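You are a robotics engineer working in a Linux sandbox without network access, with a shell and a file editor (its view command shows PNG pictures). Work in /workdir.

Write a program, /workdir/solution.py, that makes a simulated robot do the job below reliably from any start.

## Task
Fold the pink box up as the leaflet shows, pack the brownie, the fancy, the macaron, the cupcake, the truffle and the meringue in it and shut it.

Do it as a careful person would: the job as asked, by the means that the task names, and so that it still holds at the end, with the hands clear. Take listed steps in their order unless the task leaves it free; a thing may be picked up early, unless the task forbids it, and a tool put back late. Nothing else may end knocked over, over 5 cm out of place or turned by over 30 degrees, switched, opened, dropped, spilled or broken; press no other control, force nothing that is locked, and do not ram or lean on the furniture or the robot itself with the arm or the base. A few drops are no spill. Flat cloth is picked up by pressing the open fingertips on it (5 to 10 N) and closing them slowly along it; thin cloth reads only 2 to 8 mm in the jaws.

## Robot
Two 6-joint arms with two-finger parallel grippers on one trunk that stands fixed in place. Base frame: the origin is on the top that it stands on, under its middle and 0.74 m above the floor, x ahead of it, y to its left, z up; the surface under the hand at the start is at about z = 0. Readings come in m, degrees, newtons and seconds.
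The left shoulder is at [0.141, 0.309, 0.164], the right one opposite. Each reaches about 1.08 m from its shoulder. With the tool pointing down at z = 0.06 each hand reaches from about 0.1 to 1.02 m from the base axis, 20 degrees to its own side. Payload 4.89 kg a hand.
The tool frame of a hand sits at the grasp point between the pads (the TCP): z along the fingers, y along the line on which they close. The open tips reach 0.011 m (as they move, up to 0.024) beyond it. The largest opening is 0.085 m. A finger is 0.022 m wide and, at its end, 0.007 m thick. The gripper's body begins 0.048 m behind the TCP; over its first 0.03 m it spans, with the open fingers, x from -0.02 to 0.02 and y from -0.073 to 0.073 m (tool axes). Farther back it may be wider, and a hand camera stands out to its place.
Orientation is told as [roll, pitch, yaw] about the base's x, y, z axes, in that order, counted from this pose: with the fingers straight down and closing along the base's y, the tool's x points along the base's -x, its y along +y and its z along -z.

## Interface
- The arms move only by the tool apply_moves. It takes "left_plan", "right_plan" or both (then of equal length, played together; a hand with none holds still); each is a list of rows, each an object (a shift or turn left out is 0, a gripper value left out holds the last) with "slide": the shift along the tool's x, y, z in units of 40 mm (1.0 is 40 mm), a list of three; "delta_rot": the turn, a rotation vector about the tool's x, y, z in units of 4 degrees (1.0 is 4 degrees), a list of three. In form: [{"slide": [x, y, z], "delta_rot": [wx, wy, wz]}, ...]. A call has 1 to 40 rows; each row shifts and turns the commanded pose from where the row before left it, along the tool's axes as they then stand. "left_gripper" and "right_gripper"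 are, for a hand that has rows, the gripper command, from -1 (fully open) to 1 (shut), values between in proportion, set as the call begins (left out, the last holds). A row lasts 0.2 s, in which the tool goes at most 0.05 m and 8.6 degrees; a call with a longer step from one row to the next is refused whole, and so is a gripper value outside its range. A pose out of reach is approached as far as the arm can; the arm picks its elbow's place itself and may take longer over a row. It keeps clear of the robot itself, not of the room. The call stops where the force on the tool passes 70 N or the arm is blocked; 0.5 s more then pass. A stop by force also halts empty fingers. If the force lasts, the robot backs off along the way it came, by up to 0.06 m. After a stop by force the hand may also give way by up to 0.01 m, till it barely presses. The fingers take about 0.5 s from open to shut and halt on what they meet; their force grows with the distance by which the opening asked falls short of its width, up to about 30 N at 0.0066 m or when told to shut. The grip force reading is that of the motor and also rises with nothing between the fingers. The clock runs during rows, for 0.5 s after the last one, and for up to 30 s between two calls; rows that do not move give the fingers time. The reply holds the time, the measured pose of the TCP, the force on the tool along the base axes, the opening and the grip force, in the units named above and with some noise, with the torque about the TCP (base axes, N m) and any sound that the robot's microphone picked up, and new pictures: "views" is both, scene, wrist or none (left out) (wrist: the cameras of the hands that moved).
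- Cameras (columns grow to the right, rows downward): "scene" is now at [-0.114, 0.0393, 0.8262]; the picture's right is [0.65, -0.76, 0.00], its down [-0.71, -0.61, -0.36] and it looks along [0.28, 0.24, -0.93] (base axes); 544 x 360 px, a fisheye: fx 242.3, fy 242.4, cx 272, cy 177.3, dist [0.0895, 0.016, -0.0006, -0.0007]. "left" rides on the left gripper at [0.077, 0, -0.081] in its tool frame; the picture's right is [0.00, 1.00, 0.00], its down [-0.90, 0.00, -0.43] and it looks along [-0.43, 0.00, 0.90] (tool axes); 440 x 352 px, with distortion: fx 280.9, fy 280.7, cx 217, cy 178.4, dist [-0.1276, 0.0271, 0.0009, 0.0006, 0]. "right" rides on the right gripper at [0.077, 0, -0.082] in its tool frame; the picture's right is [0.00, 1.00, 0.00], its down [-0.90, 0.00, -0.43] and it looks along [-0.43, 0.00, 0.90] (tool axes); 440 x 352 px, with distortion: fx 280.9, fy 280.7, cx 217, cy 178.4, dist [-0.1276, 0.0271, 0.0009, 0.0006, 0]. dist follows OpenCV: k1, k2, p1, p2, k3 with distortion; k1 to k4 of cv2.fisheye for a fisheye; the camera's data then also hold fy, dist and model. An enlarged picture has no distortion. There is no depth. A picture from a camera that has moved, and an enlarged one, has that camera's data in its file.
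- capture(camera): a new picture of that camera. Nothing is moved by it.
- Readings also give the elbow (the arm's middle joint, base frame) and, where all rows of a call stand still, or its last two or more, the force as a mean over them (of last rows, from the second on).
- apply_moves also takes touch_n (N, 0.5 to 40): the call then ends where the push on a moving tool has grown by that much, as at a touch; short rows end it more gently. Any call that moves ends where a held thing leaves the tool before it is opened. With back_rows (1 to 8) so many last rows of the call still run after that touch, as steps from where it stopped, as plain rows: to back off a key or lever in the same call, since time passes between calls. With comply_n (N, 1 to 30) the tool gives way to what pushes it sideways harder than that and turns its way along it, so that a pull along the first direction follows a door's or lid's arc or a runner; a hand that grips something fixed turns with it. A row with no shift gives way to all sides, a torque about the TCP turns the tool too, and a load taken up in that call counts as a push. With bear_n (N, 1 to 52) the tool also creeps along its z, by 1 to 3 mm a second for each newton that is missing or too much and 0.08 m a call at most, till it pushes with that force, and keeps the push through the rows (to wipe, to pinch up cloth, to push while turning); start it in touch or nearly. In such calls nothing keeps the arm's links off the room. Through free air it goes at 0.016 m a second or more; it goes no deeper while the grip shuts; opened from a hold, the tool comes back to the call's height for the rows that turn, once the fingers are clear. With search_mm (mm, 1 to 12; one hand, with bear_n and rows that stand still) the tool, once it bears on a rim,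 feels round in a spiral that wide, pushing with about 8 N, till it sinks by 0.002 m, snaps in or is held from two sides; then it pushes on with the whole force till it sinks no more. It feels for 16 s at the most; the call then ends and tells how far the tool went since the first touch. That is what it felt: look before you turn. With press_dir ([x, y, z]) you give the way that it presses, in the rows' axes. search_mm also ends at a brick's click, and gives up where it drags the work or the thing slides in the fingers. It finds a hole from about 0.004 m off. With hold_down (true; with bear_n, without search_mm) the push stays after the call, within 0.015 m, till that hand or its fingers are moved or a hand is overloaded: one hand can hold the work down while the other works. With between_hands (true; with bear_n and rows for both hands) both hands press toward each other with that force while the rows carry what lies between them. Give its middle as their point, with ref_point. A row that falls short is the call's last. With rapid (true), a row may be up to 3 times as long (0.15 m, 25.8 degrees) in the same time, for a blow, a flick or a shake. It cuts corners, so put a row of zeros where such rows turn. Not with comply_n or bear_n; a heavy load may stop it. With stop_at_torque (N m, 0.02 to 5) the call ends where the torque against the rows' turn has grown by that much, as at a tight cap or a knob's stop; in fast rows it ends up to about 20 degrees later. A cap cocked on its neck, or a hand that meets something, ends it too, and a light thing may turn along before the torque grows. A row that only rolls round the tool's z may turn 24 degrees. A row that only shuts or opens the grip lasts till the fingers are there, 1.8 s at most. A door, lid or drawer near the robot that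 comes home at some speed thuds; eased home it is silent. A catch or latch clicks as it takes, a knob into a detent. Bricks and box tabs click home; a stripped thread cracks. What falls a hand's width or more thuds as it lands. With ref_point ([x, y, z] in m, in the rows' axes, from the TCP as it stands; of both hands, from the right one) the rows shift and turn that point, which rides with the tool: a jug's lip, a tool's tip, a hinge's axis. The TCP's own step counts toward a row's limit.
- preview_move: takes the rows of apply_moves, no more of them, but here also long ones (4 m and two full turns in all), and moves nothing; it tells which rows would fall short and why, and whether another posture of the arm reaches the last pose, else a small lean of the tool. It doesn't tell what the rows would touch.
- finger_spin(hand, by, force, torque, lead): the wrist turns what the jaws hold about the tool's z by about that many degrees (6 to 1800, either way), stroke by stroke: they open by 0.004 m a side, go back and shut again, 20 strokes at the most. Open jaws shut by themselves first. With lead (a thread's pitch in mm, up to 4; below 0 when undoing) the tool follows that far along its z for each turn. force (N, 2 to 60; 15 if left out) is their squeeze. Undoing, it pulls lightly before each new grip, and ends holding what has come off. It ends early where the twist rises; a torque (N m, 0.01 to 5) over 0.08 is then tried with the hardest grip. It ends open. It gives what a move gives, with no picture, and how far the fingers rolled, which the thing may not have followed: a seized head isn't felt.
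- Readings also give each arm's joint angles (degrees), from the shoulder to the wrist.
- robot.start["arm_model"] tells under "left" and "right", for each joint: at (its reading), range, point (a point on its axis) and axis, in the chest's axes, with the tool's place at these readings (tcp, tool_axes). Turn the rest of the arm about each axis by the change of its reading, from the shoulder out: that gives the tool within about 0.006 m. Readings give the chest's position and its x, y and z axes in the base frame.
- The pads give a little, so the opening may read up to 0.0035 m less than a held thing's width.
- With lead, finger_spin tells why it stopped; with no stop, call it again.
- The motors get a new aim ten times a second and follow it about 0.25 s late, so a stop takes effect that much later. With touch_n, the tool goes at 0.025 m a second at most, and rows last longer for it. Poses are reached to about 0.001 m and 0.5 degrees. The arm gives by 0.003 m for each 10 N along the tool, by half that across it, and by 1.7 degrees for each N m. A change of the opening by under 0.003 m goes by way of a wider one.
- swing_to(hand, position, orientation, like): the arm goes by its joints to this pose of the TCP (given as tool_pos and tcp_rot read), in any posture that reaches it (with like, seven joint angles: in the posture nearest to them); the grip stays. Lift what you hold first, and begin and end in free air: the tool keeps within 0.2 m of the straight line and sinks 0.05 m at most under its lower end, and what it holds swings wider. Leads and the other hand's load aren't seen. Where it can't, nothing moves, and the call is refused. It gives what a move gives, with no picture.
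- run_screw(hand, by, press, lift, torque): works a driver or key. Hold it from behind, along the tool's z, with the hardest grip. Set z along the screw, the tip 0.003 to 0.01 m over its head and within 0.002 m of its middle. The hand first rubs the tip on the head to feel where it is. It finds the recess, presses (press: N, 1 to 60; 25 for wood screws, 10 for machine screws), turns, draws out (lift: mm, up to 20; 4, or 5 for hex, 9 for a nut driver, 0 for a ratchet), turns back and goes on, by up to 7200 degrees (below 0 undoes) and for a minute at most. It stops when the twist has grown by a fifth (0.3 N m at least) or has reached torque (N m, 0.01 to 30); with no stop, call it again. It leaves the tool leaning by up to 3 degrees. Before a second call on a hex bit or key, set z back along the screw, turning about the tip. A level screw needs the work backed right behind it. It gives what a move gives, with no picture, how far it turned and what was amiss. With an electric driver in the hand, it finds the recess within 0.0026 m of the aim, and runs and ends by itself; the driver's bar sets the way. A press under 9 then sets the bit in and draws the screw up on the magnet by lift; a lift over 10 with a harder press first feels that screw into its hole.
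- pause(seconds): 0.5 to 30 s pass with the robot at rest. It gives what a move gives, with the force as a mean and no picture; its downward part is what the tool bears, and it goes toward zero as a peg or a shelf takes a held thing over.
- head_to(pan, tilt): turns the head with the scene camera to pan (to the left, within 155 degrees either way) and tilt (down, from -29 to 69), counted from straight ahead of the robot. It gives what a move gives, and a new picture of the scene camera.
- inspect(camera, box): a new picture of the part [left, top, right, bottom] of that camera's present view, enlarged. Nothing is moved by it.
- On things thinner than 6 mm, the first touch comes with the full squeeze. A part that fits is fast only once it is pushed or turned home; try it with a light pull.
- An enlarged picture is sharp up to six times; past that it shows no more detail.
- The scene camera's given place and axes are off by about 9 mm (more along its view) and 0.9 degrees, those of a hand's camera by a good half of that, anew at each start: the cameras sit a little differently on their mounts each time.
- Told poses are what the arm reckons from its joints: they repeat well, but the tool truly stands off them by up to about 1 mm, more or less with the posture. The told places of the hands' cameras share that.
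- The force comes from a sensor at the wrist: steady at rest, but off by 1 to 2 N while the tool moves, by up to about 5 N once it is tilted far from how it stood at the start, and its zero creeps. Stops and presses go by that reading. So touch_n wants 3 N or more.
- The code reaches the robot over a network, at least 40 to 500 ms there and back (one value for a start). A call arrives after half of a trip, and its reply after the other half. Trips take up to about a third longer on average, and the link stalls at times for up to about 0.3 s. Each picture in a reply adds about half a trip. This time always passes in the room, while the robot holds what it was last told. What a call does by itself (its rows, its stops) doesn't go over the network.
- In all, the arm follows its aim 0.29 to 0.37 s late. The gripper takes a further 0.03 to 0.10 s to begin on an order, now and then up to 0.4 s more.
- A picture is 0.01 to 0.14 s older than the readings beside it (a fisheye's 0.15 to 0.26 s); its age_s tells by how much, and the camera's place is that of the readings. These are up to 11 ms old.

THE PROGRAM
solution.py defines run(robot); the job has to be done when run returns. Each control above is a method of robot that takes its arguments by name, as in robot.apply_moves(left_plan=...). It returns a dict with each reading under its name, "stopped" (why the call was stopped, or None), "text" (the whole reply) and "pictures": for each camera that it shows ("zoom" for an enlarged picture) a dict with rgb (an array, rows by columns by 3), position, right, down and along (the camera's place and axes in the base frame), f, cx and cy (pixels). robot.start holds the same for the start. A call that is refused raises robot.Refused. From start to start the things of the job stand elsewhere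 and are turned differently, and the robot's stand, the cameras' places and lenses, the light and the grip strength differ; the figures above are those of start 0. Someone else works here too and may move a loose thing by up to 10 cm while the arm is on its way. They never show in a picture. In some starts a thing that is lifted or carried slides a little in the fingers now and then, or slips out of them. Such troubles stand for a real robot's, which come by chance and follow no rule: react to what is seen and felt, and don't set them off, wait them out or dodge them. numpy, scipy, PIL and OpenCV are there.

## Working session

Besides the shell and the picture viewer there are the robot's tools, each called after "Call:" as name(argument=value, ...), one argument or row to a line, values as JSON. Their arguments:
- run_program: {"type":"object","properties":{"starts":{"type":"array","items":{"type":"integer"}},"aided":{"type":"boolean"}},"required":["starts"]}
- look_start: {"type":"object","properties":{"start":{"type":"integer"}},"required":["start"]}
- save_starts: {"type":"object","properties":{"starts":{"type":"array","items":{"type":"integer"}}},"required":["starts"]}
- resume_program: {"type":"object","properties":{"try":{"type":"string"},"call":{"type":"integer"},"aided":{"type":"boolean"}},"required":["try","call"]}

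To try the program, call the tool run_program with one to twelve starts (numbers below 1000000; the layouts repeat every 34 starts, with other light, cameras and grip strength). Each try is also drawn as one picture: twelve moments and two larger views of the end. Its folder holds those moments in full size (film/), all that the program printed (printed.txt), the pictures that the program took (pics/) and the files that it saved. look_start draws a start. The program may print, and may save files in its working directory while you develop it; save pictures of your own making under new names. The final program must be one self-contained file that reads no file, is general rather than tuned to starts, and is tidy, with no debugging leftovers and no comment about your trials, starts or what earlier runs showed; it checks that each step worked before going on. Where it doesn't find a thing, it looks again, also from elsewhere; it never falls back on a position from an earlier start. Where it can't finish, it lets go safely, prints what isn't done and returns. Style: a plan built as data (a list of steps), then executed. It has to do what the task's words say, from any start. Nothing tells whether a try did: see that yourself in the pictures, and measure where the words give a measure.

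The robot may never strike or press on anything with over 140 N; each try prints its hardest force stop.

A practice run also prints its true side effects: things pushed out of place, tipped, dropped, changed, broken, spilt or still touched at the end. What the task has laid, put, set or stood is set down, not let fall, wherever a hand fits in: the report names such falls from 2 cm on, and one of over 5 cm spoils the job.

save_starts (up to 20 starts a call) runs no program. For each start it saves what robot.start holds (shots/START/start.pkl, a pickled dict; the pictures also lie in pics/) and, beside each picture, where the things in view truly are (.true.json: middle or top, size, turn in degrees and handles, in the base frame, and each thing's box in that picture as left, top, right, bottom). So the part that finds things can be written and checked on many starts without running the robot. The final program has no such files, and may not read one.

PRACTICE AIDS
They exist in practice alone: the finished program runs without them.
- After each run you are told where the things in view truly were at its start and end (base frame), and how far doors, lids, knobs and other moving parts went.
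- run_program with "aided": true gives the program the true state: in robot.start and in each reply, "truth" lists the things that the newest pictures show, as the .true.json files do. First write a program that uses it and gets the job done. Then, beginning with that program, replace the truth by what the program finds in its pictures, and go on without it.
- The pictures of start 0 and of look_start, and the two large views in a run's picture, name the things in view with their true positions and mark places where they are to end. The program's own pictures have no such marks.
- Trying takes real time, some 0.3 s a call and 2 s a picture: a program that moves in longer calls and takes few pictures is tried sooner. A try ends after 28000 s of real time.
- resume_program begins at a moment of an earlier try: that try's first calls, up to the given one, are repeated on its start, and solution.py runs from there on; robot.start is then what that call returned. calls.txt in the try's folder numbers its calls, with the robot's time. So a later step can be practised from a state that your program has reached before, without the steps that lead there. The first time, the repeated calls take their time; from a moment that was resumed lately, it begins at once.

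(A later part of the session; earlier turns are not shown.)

Call:
run_program(
  starts=[46,56,52],
  aided=true,
)

```text
start 46: the program ran to its end; ended at 464 s after 261 calls; force stops 0; side effects: taste brownie broken; picture: runs/065_start46/film.png
truly, at the start (base frame, m): pink box middle [0.053, -0.201, 0.001], turned 143.0 degrees; brownie middle [0.491, 0.07, 0.011], turned -133.0 degrees; pink box inside top [0.052, -0.202, 0.002], turned 143.0 degrees; fancy middle [0.054, 0.222, 0.012], turned -143.0 degrees; macaron middle [0.271, 0.167, 0.012], turned 96.0 degrees; cupcake middle [0.486, 0.461, 0.018], turned 132.0 degrees; truffle middle [0.375, 0.184, 0.013], turned 108.0 degrees; meringue middle [0.36, 0.376, 0.016], turned -93.0 degrees; leaflet middle [0.383, -0.267, 0.133], turned -96.0 degrees; pink box left front ear middle [0.218, -0.193, 0.001], turned to -0.0 degrees (shut 90.0, open 0.0); pink box inner wall middle [0.151, -0.072, 0.001], turned to -0.0 degrees (shut 90.0, open 0.0); pink box wall top middle [0.134, -0.094, 0.001], turned to -0.0 degrees (shut 90.0, open 0.0)
truly, at the end (base frame, m): pink box middle [0.053, -0.201, 0.001], turned 143.0 degrees; brownie middle [0.491, 0.07, 0.011], turned -133.0 degrees; pink box inside top [0.052, -0.202, 0.002], turned 143.0 degrees; fancy middle [0.054, 0.222, 0.012], turned -143.0 degrees; macaron middle [0.271, 0.166, 0.012], turned 96.0 degrees; cupcake middle [0.487, 0.461, 0.018], turned 132.0 degrees; truffle middle [0.375, 0.185, 0.013], turned 108.0 degrees; meringue middle [0.36, 0.376, 0.016], turned -93.0 degrees; plug middle [0.2, 0.39, 0.014], turned -168.0 degrees; pink box right lid wing middle [-0.169, -0.297, 0.001], turned to 0.0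 degrees (shut 90.0, open 0.0); pink box right back ear middle [-0.112, -0.207, 0.001], turned to 0.0 degrees (shut 90.0, open 0.0); pink box lid middle [-0.074, -0.366, 0.001], turned to 0.0 degrees (shut 90.0, open 0.0); pink box lid flap middle [-0.133, -0.444, 0.001], turned to 0.0 degrees (shut 90.0, open 0.0); pink box back wall middle [-0.012, -0.285, 0.001], turned to -0.0 degrees (shut 90.0, open 0.0); pink box right side middle [-0.048, -0.124, 0.001], turned to 0.0 degrees (shut 90.0, open 0.0); pink box left lid wing middle [0.018, -0.44, 0.001], turned to 0.0 degrees (shut 90.0, open 0.0)
truly, parts that move: pink box left front ear turns from 90 (shut) to 0 (open) degrees: -0 at the start, -0 to -0 on the way, -0 at the end; pink box inner wall turns from 90 (shut) to 0 (open) degrees: -0 at the start, -0 to -0 on the way, -0 at the end; pink box wall top turns from 90 (shut) to 0 (open) degrees: -0 at the start, -0 to -0 on the way, -0 at the end; pink box right lid wing turns from 90 (shut) to 0 (open) degrees: 0 at the start, 0 to 0 on the way, 0 at the end; pink box right back ear turns from 90 (shut) to 0 (open) degrees: 0 at the start, 0 to 0 on the way, 0 at the end; pink box lid turns from 90 (shut) to 0 (open) degrees: 0 at the start, 0 to 0 on the way, 0 at the end; pink box lid flap turns from 90 (shut) to 0 (open) degrees: 0 at the start, 0 to 0 on the way, 0 at the end; pink box back wall turns from 90 (shut) to 0 (open) degrees: -0 at the start, -0 to -0 on the way, -0 at the end

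start 56: the program ran to its end; ended at 440 s after 297 calls; force stops 0; side effects: none; picture: runs/065_start56/film.png
truly, at the start (base frame, m): pink box middle [0.169, -0.246, 0.001], turned 169.0 degrees; brownie middle [0.429, 0.138, 0.011], turned 128.0 degrees; pink box inside top [0.169, -0.248, 0.002], turned 169.0 degrees; fancy middle [0.238, 0.053, 0.012], turned -110.0 degrees; macaron middle [0.266, 0.125, 0.012], turned 164.0 degrees; cupcake middle [0.322, 0.02, 0.018], turned -16.0 degrees; truffle middle [0.462, 0.258, 0.013], turned -1.0 degrees; meringue middle [0.278, 0.218, 0.016], turned -57.0 degrees; leaflet middle [0.457, -0.342, 0.133], turned -88.0 degrees; pink box left front ear middle [0.314, -0.165, 0.001], turned to -0.0 degrees (shut 90.0, open 0.0); pink box left side middle [0.294, -0.27, 0.001], turned to 0.0 degrees (shut 90.0, open 0.0); plug middle [0.25, 0.34, 0.014], turned -168.0 degrees; pink box left back ear middle [0.275, -0.373, 0.001], turned to 0.0 degrees (shut 90.0, open 0.0)
truly, at the end (base frame, m): pink box middle [0.169, -0.246, 0.001], turned 169.0 degrees; brownie middle [0.43, 0.137, 0.011], turned 128.0 degrees; pink box inside top [0.169, -0.248, 0.002], turned 169.0 degrees; fancy middle [0.238, 0.053, 0.012], turned -110.0 degrees; macaron middle [0.266, 0.125, 0.012], turned 164.0 degrees; cupcake middle [0.323, 0.02, 0.018], turned -17.0 degrees; meringue middle [0.278, 0.218, 0.016], turned -57.0 degrees; plug middle [0.25, 0.34, 0.014], turned -168.0 degrees; pink box inner wall middle [0.199, -0.087, 0.001], turned to -0.0 degrees (shut 90.0, open 0.0); pink box wall top middle [0.194, -0.115, 0.001], turned to -0.0 degrees (shut 90.0, open 0.0); pink box front wall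 middle [0.189, -0.143, 0.001], turned to -0.0 degrees (shut 90.0, open 0.0); pink box left front ear middle [0.314, -0.165, 0.001], turned to -0.0 degrees (shut 90.0, open 0.0); pink box right front ear middle [0.065, -0.118, 0.001], turned to -0.0 degrees (shut 90.0, open 0.0); pink box right back ear middle [0.025, -0.326, 0.001], turned to 0.0 degrees (shut 90.0, open 0.0); pink box right side middle [0.045, -0.223, 0.001], turned to 0.0 degrees (shut 90.0, open 0.0); pink box right lid wing middle [0.014, -0.432, 0.001], turned to 0.0 degrees (shut 90.0, open 0.0)
truly, parts that move: pink box left front ear turns from 90 (shut) to 0 (open) degrees: -0 at the start, -0 to -0 on the way, -0 at the end; pink box left side turns from 90 (shut) to 0 (open) degrees: 0 at the start, 0 to 0 on the way, 0 at the end; pink box left back ear turns from 90 (shut) to 0 (open) degrees: 0 at the start, 0 to 0 on the way, 0 at the end; pink box right side turns from 90 (shut) to 0 (open) degrees: 0 at the start, 0 to 0 on the way, 0 at the end; pink box right lid wing turns from 90 (shut) to 0 (open) degrees: 0 at the start, 0 to 0 on the way, 0 at the end; pink box right back ear turns from 90 (shut) to 0 (open) degrees: 0 at the start, 0 to 0 on the way, 0 at the end; pink box inner wall turns from 90 (shut) to 0 (open) degrees: -0 at the start, -0 to -0 on the way, -0 at the end; pink box wall top turns from 90 (shut) to 0 (open) degrees: -0 at the start, -0 to -0 on the way, -0 at the end

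start 52: the program ran to its end; ended at 376 s after 248 calls; force stops 0; side effects: taste meringue broken; picture: runs/065_start52/film.png
truly, at the start (base frame, m): pink box middle [0.092, -0.182, 0.001], turned -172.0 degrees; brownie middle [0.228, 0.225, 0.011], turned 176.0 degrees; pink box inside top [0.093, -0.183, 0.002], turned -172.0 degrees; fancy middle [0.067, 0.112, 0.012], turned 93.0 degrees; macaron middle [0.28, 0.151, 0.012], turned -132.0 degrees; cupcake middle [0.401, 0.09, 0.018], turned -172.0 degrees; truffle middle [0.423, 0.311, 0.013], turned 19.0 degrees; meringue middle [0.359, 0.429, 0.016], turned -18.0 degrees; leaflet middle [0.446, -0.232, 0.133], turned -83.0 degrees; pink box left front ear middle [0.203, -0.059, 0.001], turned to -0.0 degrees (shut 90.0, open 0.0); plug middle [0.25, 0.34, 0.014], turned -168.0 degrees; pink box left side middle [0.218, -0.164, 0.001], turned to 0.0 degrees (shut 90.0, open 0.0)
truly, at the end (base frame, m): pink box middle [0.092, -0.182, 0.001], turned -172.0 degrees; brownie middle [0.229, 0.225, 0.011], turned 176.0 degrees; pink box inside top [0.093, -0.183, 0.002], turned -172.0 degrees; fancy middle [0.067, 0.111, 0.012], turned 93.0 degrees; macaron middle [0.28, 0.151, 0.012], turned -132.0 degrees; cupcake middle [0.4, 0.091, 0.018], turned -172.0 degrees; truffle middle [0.423, 0.311, 0.013], turned 19.0 degrees; meringue middle [0.358, 0.429, 0.016], turned -18.0 degrees; plug middle [0.25, 0.34, 0.014], turned -168.0 degrees; pink box right side middle [-0.033, -0.2, 0.001], turned to 0.0 degrees (shut 90.0, open 0.0); pink box right back ear middle [-0.018, -0.304, 0.001], turned to 0.0 degrees (shut 90.0, open 0.0); pink box right front ear middle [-0.048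, -0.094, 0.001], turned to -0.0 degrees (shut 90.0, open 0.0); pink box right lid wing middle [0.005, -0.408, 0.001], turned to 0.0 degrees (shut 90.0, open 0.0)
truly, parts that move: pink box left front ear turns from 90 (shut) to 0 (open) degrees: -0 at the start, -0 to -0 on the way, -0 at the end; pink box left side turns from 90 (shut) to 0 (open) degrees: 0 at the start, 0 to 0 on the way, 0 at the end; pink box right side turns from 90 (shut) to 0 (open) degrees: 0 at the start, 0 to 0 on the way, 0 at the end; pink box right back ear turns from 90 (shut) to 0 (open) degrees: 0 at the start, 0 to 0 on the way, 0 at the end; pink box right front ear turns from 90 (shut) to 0 (open) degrees: -0 at the start, -0 to -0 on the way, -0 at the end; pink box right lid wing turns from 90 (shut) to 0 (open) degrees: 0 at the start, 0 to 0 on the way, 0 at the end; pink box inner wall turns from 90 (shut) to 0 (open) degrees: -0 at the start, -0 to -0 on the way, -0 at the end; pink box wall top turns from 90 (shut) to 0 (open) degrees: -0 at the start, -0 to -0 on the way, -0 at the end
```

```bash
cd /workdir && for f in runs/065_*/grips.txt; do echo $f; cat $f; done
```

```text
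runs/065_start46/grips.txt
brownie 0 34.8:35.1/0.0 34.3:33.9/0.0 33.8:33.9/0.0 33.3:33.6/1.1 32.8:32.7/1.2 32.3:32.4/0.1! 31.8:31.5/0.1 31.3:32.1/0.7 30.8:29.7/1.9 |P 29.7/2.2 |L 29.7/1.1 |R 30.9/0.6 30.9/1.0! 30.9/0.8 30.9/0.5 30.9/0.1 30.9/0.1 30.9/0.1 30.9/0.0
fancy -20 40.8:40.8/0.0 40.3:40.8/0.1 39.8:39.9/1.0 39.3:39.6/1.3 38.8:39.6/1.2 38.3:38.7/3.6 |P 38.7/2.9 |L 38.7/2.8 |R 38.4/5.6 39.3/2.8 38.4/5.3 39.3/2.9 38.4/5.7 39.3/3.3 38.4/6.4 39.3/2.9
macaron 0 41.8:41.7/0.0 41.3:41.7/0.2 40.8:41.1/0.1 40.3:40.5/1.0 39.8:40.5/0.5 39.3:40.5/3.2 |P 40.5/2.6 |L 40.5/2.6 |R 40.5/3.8 40.5/3.8 40.5/2.0 40.5/3.1 40.5/4.0 39.9/3.7 39.3/0.1! 39.3/0.1
cupcake 0 40.8:41.1/0.1 40.3:40.5/0.1 39.8:40.5/0.0 39.3:39.6/0.0 38.8:39.3/0.1 38.3:38.4/0.0 37.8:38.4/0.1 37.3:37.5/0.3 36.8:36.9/0.8 36.3:37.2/0.8! 35.8:34.8/1.3 35.3:35.1/0.8 34.8:34.8/0.4! |P 34.8/0.2 |L 34.8/0.7 |R 35.7/0.7 34.8/0.6 35.7/0.3 33.3/0.9 35.7/0.2 35.7/0.6 34.8/0.5 34.8/0.5
truffle 0 31.8:31.5/0.0 31.3:31.5/0.0 30.8:31.2/0.1 30.3:30.3/1.0 29.8:30.3/0.4 29.3:30.3/1.5 28.8:30.0/3.1 |P 30.0/2.7 |L 30.0/2.7 |R 30.0/3.2 29.7/5.7 30.0/3.3 28.8/0.0! 28.8/0.1 28.8/0.1 28.8/0.0 28.8/0.1
meringue 0 40.8:40.8/0.0 40.3:40.8/0.1 39.8:40.5/0.0 39.3:39.9/0.6 38.8:39.6/2.0 |P 39.6/1.9 |L 39.6/2.1 |R 39.6/1.7 39.6/2.0 39.6/3.2 39.6/1.0 39.6/2.2 39.6/1.3 39.6/2.1 39.6/1.6
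runs/065_start52/grips.txt
brownie 12 34.8:35.2/0.1 34.3:34.4/0.1 33.8:34.4/0.1 33.3:33.6/0.7 32.8:32.9/1.4 32.3:32.9/0.8 31.8:31.9/1.7 31.3:31.2/1.8 |P 31.2/1.8 |L 31.2/1.6 |R 31.2/0.0! 31.2/0.1 31.2/0.1 31.2/0.1 31.2/0.0 31.2/0.0 31.2/0.0 31.2/0.1
fancy 0 40.8:41.2/0.1 40.3:40.5/0.0 39.8:40.5/0.1 39.3:39.5/1.0 38.8:39.1/2.5 |P 39.1/2.2 |L 39.1/2.5 |R 39.1/3.1 39.1/2.2 39.1/2.0 39.5/1.0 39.1/1.8 39.5/1.4 39.5/0.9 39.1/2.4
macaron 0 41.8:42.0/0.0 41.3:41.6/1.9 |P 41.6/2.1 |L 41.6/1.9 |R 42.0/0.3 42.0/0.4 42.0/0.3 42.0/0.4 41.6/1.8 42.0/0.8 42.0/0.4 42.0/0.6
cupcake 0 40.8:40.9/0.1 40.3:40.9/0.1 39.8:40.1/0.0 39.3:40.1/0.0 38.8:38.8/0.4 38.3:39.1/0.6 37.8:36.9/1.7 37.3:36.9/1.6 36.8:37.2/1.1 36.3:37.2/0.7! 35.8:35.2/2.8 |P 35.2/2.9 |L 35.2/2.3 |R 36.9/0.4! 35.2/1.8 36.5/0.6! 35.2/1.9 35.9/1.0 35.9/1.0 36.5/0.9 35.2/1.5
truffle 0 31.8:31.5/0.1 31.3:31.5/0.0 30.8:30.8/0.0 30.3:30.8/0.0 29.8:30.4/0.9 29.3:30.0/2.2 |P 30.0/1.9 |L 30.0/1.4 |R 30.4/0.9 30.4/0.6 30.4/1.3 30.4/1.0 30.0/2.2 30.4/1.2 30.0/1.8 30.4/1.2
meringue 0 40.8:40.9/0.0 40.3:40.9/0.1 39.8:39.5/0.1 39.3:39.5/0.2 38.8:38.8/0.1 38.3:38.8/0.0 37.8:38.4/1.6 37.3:38.0/2.5 |P 38.0/2.2 |L 38.0/2.3 |R 38.0/3.4 37.2/0.0! 37.2/0.1 37.2/0.1 37.2/0.0 37.2/0.0 37.2/0.0 37.2/0.0
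runs/065_start56/grips.txt
brownie 0 34.8:34.4/0.0 34.3:34.4/0.0 33.8:34.0/0.5 33.3:34.0/0.3 32.8:33.5/1.4 32.3:33.2/0.2! 31.8:32.4/0.9! 31.3:32.0/1.0! 30.8:33.2/0.1! 30.3:31.2/0.9! 29.8:30.4/1.2! 29.3:30.0/1.1! 28.8:29.1/1.0! |P 29.1/0.8 |L 29.1/0.9 |R 28.8/1.7 29.1/1.4! 29.6/1.7! 28.8/1.6 29.6/1.2 28.8/2.0 29.6/1.0 29.1/1.3!
fancy 0 40.8:41.3/0.0 40.3:40.0/0.1 39.8:40.0/0.2 39.3:40.0/0.9 38.8:39.6/1.1 38.3:39.6/1.6 37.8:38.8/3.0 |P 38.8/3.5 |L 38.8/3.3 |R 39.2/2.8! 38.8/3.6 39.2/2.4 39.2/2.3 39.2/2.0 39.2/2.5 39.2/2.8 39.2/2.7!
macaron 0 41.8:42.0/0.0 41.3:40.8/0.1 40.8:40.8/0.0 40.3:40.4/0.7 39.8:40.4/2.0 |P 40.4/1.9 |L 40.4/1.2 |R 40.4/0.1 40.4/1.2 40.4/0.2 40.4/1.5 40.4/0.4 40.4/2.1 40.4/0.1 40.4/1.9
cupcake 0 40.8:41.3/0.1 40.3:40.4/0.1 39.8:39.6/0.3 39.3:39.6/0.1 38.8:38.8/0.3 38.3:38.8/0.3 37.8:38.4/0.1 37.3:37.6/1.0! 36.8:36.9/1.3 36.3:37.2/1.3! 35.8:36.4/1.4! 35.3:36.4/1.7! 34.8:36.4/3.1! |P 36.0/1.0 |L 36.0/1.6 |R 36.0/1.3! 36.4/2.8! 36.4/1.2! 35.6/1.8 36.0/1.6! 36.0/1.1! 36.0/1.8! 35.2/1.9
truffle 0 31.8:32.0/0.0 31.3:32.0/0.0 30.8:30.8/0.1 30.3:30.8/0.1 29.8:29.6/0.1 29.3:29.6/0.1 28.8:29.1/1.2 28.3:29.1/2.2 |P 29.1/1.7 |L 29.1/1.7 |R 29.1/1.5 29.1/2.4 29.1/1.0! 29.1/1.4 29.1/1.9 29.1/1.7 29.1/1.9 29.1/1.2!
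meringue 0 40.8:41.3/0.0 40.3:40.0/0.0 39.8:40.0/0.1 39.3:38.8/0.1 38.8:38.8/0.2 38.3:38.8/0.0 37.8:38.4/1.3 37.3:38.4/1.9 |P 38.4/1.4 |L 38.4/2.2 |R 38.4/1.8 38.4/1.5 38.4/1.9 38.4/1.8 38.4/1.8 38.4/2.0 38.4/1.9 38.4/2.0
```

```bash
cd /workdir && wc -l src/*.py && cat src/a_geometry.py && cat mk.sh
```

```text
  253 src/a_geometry.py
  205 src/b_motion.py
  144 src/c_paths.py
  526 src/d_eyes.py
  500 src/e_job.py
   74 src/f_plan.py
 1702 total
"""Folds the pink box, packs the six sweets in it and shuts it.

Lengths are in mm and angles in degrees. A pose is a 4 x 4 matrix. The box frame sits in the
middle of the box's floor, with X toward its left side and Y toward its front wall.
"""
import re
from collections import namedtuple
from functools import partial

import cv2
import numpy as np
from scipy.optimize import least_squares, minimize
from scipy.spatial.transform import Rotation


class Trouble(Exception):
    """A step cannot be done, or did not work."""


# ---------------------------------------------------------------- geometry

UP = np.array([0.0, 0.0, 1.0])
FINGERS_DOWN = np.diag([-1.0, 1.0, -1.0])


def sin(angle):
    return np.sin(np.radians(angle))


def cos(angle):
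    return np.cos(np.radians(angle))


def atan2(y, x):
    return np.degrees(np.arctan2(y, x))


def dot(a, b):
    return np.einsum("...i,...i->...", a, b)


def norm(a):
    return np.linalg.norm(a, axis=-1)


def turn(axis, angle):
    return Rotation.from_rotvec(np.multiply(axis, np.radians(angle))).as_matrix()


def frame(origin=(0, 0, 0), axes=np.eye(3)):
    pose = np.eye(4)
    pose[:3, :3], pose[:3, 3] = axes, origin
    return pose


def on_table(x, y, yaw):
    return frame((x, y, 0), turn(UP, yaw))


def carry(pose, points):
    return np.asarray(points, float) @ pose[:3, :3].T + pose[:3, 3]


def raised(pose, height):
    return frame(UP * height) @ pose


def hand_axes(yaw, lean=0, toward=0):
    """Fingers down and turned by yaw, with the wrist leaning over toward a direction."""
    return turn((-sin(toward), cos(toward), 0), lean) @ turn(UP, yaw) @ FINGERS_DOWN


def segment_gaps(a, b):
    """Distances between segments, given as (..., 2, 3) arrays."""
    u, v, r = a[..., 1, :] - a[..., 0, :], b[..., 1, :] - b[..., 0, :], a[..., 0, :] - b[..., 0, :]
    uu, vv, uv, ur, vr = dot(u, u), dot(v, v), dot(u, v), dot(u, r), dot(v, r)
    s = np.clip((uv * vr - ur * vv) / (uu * vv - uv * uv + 1e-3), 0, 1)
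    t = np.clip((uv * s + vr) / vv, 0, 1)
    s = np.clip((uv * t - ur) / uu, 0, 1)
    return norm(r + s[..., None] * u - t[..., None] * v)


def capsule_gaps(a, radii_a, b, radii_b):
    """Free space between each capsule of a and each capsule of b."""
    return segment_gaps(a[..., :, None, :, :], b[..., None, :, :, :]) - radii_a[:, None] - radii_b


# ---------------------------------------------------------------- the box

CARD = 1.6
Panel = namedtuple("Panel", "parent crease outward outline")


def oblong(x0, x1, y0, y1):
    return [(x0, y0), (x1, y0), (x1, y1), (x0, y1)]


def with_right_twins(panels):
    for name, p in list(panels.items()):
        if name.startswith("left"):
            crease, outward, *outline = [(-x, y) for x, y in [p.crease, p.outward] + p.outline[::-1]]
            panels[name.replace("left", "right")] = Panel(
                p.parent.replace("left", "right"), crease, outward, outline)
    return panels


PANELS = with_right_twins({
    "floor": Panel(None, None, None, oblong(-101, 101, -80, 79.3)),
    "front wall": Panel("floor", (0, 79.3), (0, 1), oblong(-101, 101, 79.3, 131.7)),
    "wall top": Panel("front wall", (0, 131.7), (0, 1), oblong(-99, 99, 131.7, 135.9)),
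    "inner wall": Panel("wall top", (0, 135.9), (0, 1), [(-99, 135.9), (99, 135.9), (96, 186.8), (-96, 186.8)]),
    "back wall": Panel("floor", (0, -80), (0, -1), oblong(-101, 101, -132, -80)),
    "lid": Panel("back wall", (0, -132), (0, -1), oblong(-98, 98, -284, -132)),
    "lid flap": Panel("lid", (0, -284), (0, -1), [(-94, -284), (-82, -330.5), (82, -330.5), (94, -284)]),
    "left side": Panel("floor", (101, 0), (1, 0), oblong(101, 153.6, -78.3, 77.3)),
    "left front ear": Panel("left side", (127, 77.3), (0, 1),
                            [(103.5, 77.3), (152.3, 77.3), (152.3, 117), (141.8, 136.8), (103.5, 136.8)]),
    "left back ear": Panel("left side", (127, -78.3), (0, -1),
                           [(103.5, -78.3), (103.5, -136), (141.8, -136), (152.3, -117), (152.3, -78.3)]),
    "left lid wing": Panel("lid", (98, -224), (1, 0),
                           [(98, -137), (98, -281.3), (143, -263.8), (143, -186), (127.6, -158.8),
                            (115.8, -145.5), (105, -139.3)]),
})


def panel_poses(angles):
    """What carries each panel from the flat blank to its place, for these crease angles."""
    poses = {"floor": frame(UP * CARD / 2)}
    for name, p in PANELS.items():
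        if p.parent:
            crease = np.array([*p.crease, 0])
            axes = turn((p.outward[1], -p.outward[0], 0), angles.get(name, 0))
            poses[name] = poses[p.parent] @ frame(crease - axes @ crease, axes)
    return poses


def box_outlines(place, angles):
    base = on_table(*place)
    return {name: carry(base @ pose, [(x, y, 0) for x, y in PANELS[name].outline])
            for name, pose in panel_poses(angles).items()}


def box_edges(place, angles):
    return np.concatenate([np.stack([c, np.roll(c, -1, 0)], 1)
                           for c in box_outlines(place, angles).values()])


# The squeeze is how far past its width the jaws must be asked to shut for a grip of about 1.5 N.
Sweet = namedtuple("Sweet", "length width height cornered squeeze")
SWEETS = {
    "brownie": Sweet(46, 34, 22, True, 3.8),
    "fancy": Sweet(40, 40, 24, True, 2.0),
    "macaron": Sweet(41, 41, 23, False, 1.6),
    "cupcake": Sweet(40, 40, 37, False, 4.4),
    "truffle": Sweet(31, 31, 27, False, 2.6),
    "meringue": Sweet(40, 40, 31, False, 1.2),
}

# ---------------------------------------------------------------- the robot's body

HANDS = ("left", "right")
OTHER = {"left": "right", "right": "left"}
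MIRROR = {"left": np.array([1, -1, 1]), "right": np.array([1, 1, 1])}
ARM_FOOT = np.array([60, -420, 164])
JOINT_RANGE = np.array([[-170, 170], [-95, 112], [2, 164], [-66, 273], [8, 170], [-175, 175]])
WIDEST = 85
FINGERTIPS = np.array([11, 6.8])
# Capsules: base, shoulder, upper arm, elbow, forearm, three of the wrist, then those of the hand.
RADII = np.array([75, 84, 55, 78, 42, 40, 40, 40, 40, 22, 24, 24, 15, 15, 11, 11])
MAST = np.array([[(0, 0, -10), (0, 0, 40)], [(-60, 0, 90), (45, 0, 90)], [(0, 0, 100), (-160, 0, 820)]])
MAST_RADII = np.array([52, 30, 20])
FEET = np.array([MAST[0], [(60, -420, 0), (60, -420, 60)]])
FEET_RADII = np.array([52, 97])


def tip_reach(width):
    """How far the fingertips stand out beyond the TCP at this opening."""
    return np.sqrt(57.5 ** 2 - (width / 2 - 5.65) ** 2) - 33


def tip_pose(point, axes, width=0):
    return frame(np.asarray(point, float) - axes[:, 2] * tip_reach(width), axes)


def tip_extent(axes, direction):
    """How far the shut fingertips reach from their middle in a direction."""
    return np.abs(np.asarray(direction) @ axes[:, :2]) @ FINGERTIPS


def hand_capsules(width):
    tip = tip_reach(width)
    body = [[(0, 0, -180), (0, 0, -115)], [(0, -20, -70), (0, 20, -70)],
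            [(-38, 0, -110), (-38, 0, -95)], [(82, -5, -100), (82, 5, -100)]]
    links = [[(0, s * (width / 2 + 22), tip - 54), (0, s * (51 + width * 0.12), -65 - width / 4)]
             for s in (1, -1)]
    fingers = [[(0, s * (width / 2 + 4), tip - 9), (0, s * (width / 2 + 7), tip - 50)] for s in (1, -1)]
    return np.array(body + links + fingers)


def arm_joints(hand, poses):
    """The six joint angles for each pose of the TCP."""
    x, z, p = (np.asarray(poses)[..., :3, i] * MIRROR[hand] for i in (0, 2, 3))
    wrist = p - 242 * z - ARM_FOOT
    reach = np.sqrt(np.maximum(norm(wrist[..., :2]) ** 2 - 134 ** 2, 0))
    pan = (atan2(wrist[..., 1], wrist[..., 0]) - atan2(134, reach) + 180) % 360 - 180
    ahead = np.stack([cos(pan), sin(pan), 0 * pan], -1)
    pitch = atan2(-dot(z, ahead), -z[..., 2])
    swing = np.degrees(np.arccos(np.clip(dot(z, np.cross(UP, ahead)), -1, 1)))
    link = ahead * cos(pitch)[..., None] - UP * sin(pitch)[..., None]
    u, v = dot(wrist - 100 * link, ahead), (wrist - 100 * link)[..., 2]
    elbow = np.degrees(np.arccos(np.clip((u * u + v * v - 425 ** 2 - 392 ** 2) / (2 * 425 * 392), -1, 1)))
    lift = atan2(u, v) - atan2(392 * sin(elbow), 425 + 392 * cos(elbow))
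    roll = atan2(dot(x, np.cross(link, z)), -dot(x, link))
    return np.stack([pan, lift, elbow, lift + elbow - pitch, swing, roll], -1)


def arm_shape(hand, joints, width):
    """The poses of the TCP (n, 4, 4) and the arm's capsules (n, 16, 2, 3) for rows of joint angles."""
    pan, lift, elbow, bend, swing, roll = np.atleast_2d(joints).T[..., None]
    ahead = np.hstack([cos(pan), sin(pan), 0 * pan])
    side = np.cross(UP, ahead)
    pitch = lift + elbow - bend
    upper = 425 * (ahead * sin(lift) + UP * cos(lift))
    w1 = upper + 392 * (ahead * sin(lift + elbow) + UP * cos(lift + elbow)) + 7 * side
    link = ahead * cos(pitch) - UP * sin(pitch)
    w2 = w1 + 127 * side
    w3 = w2 + 100 * link
    z = side * cos(swing) - sin(swing) * (ahead * sin(pitch) + UP * cos(pitch))
    x = np.cross(link, z) * sin(roll) - link * cos(roll)
    ends = [(0 * z - 100 * UP, 0 * z + 20 * UP), (38 * side, 158 * side),
            (138 * side, 138 * side + 0.94 * upper), (upper + 27 * side, upper + 147 * side),
            (upper + 7 * side, w1), (w1 - 20 * side, w1 + 120 * side),
            (w2 - 10 * link, w3 + 10 * link), (w3 - 20 * z, w3 + 60 * z)]
    mirror = MIRROR[hand]
    arm = (np.transpose(ends, (2, 0, 1, 3)) + ARM_FOOT) * mirror
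    x, z, p = x * mirror, z * mirror, (w3 + 242 * z + ARM_FOOT) * mirror
    poses = np.tile(np.eye(4), (len(p), 1, 1))
    poses[:, :3] = np.stack([x, np.cross(z, x), z, p], -1)
    gripper = p[:, None, None] + np.einsum("nij,cej->ncei", poses[:, :3, :3], hand_capsules(width))
    return poses, np.concatenate([arm, gripper], 1)


def body_clearance(joints, capsules):
    """Free space of one arm to the mast, to its own base and to its joint stops."""
    own = capsule_gaps(capsules[:, 5:], RADII[5:], capsules[:, :5], RADII[:5])
    own[:, :3, 4] = np.inf
    mast = capsule_gaps(capsules[:, 2:], RADII[2:], MAST, MAST_RADII)
    stops = np.minimum(joints - JOINT_RANGE[:, 0], JOINT_RANGE[:, 1] - joints).min(-1)
    _, lift, elbow, bend = joints.T[:4]
    reach = 425 * sin(lift) + 392 * sin(lift + elbow) + 100 * cos(lift + elbow - bend)
    return np.minimum.reduce([own.min((1, 2)), mast.min((1, 2)) + 7, 7 * stops, reach - 85])


#!/bin/bash
cat src/*.py "$@" > solution.py && python3 -m py_compile solution.py && echo built
```

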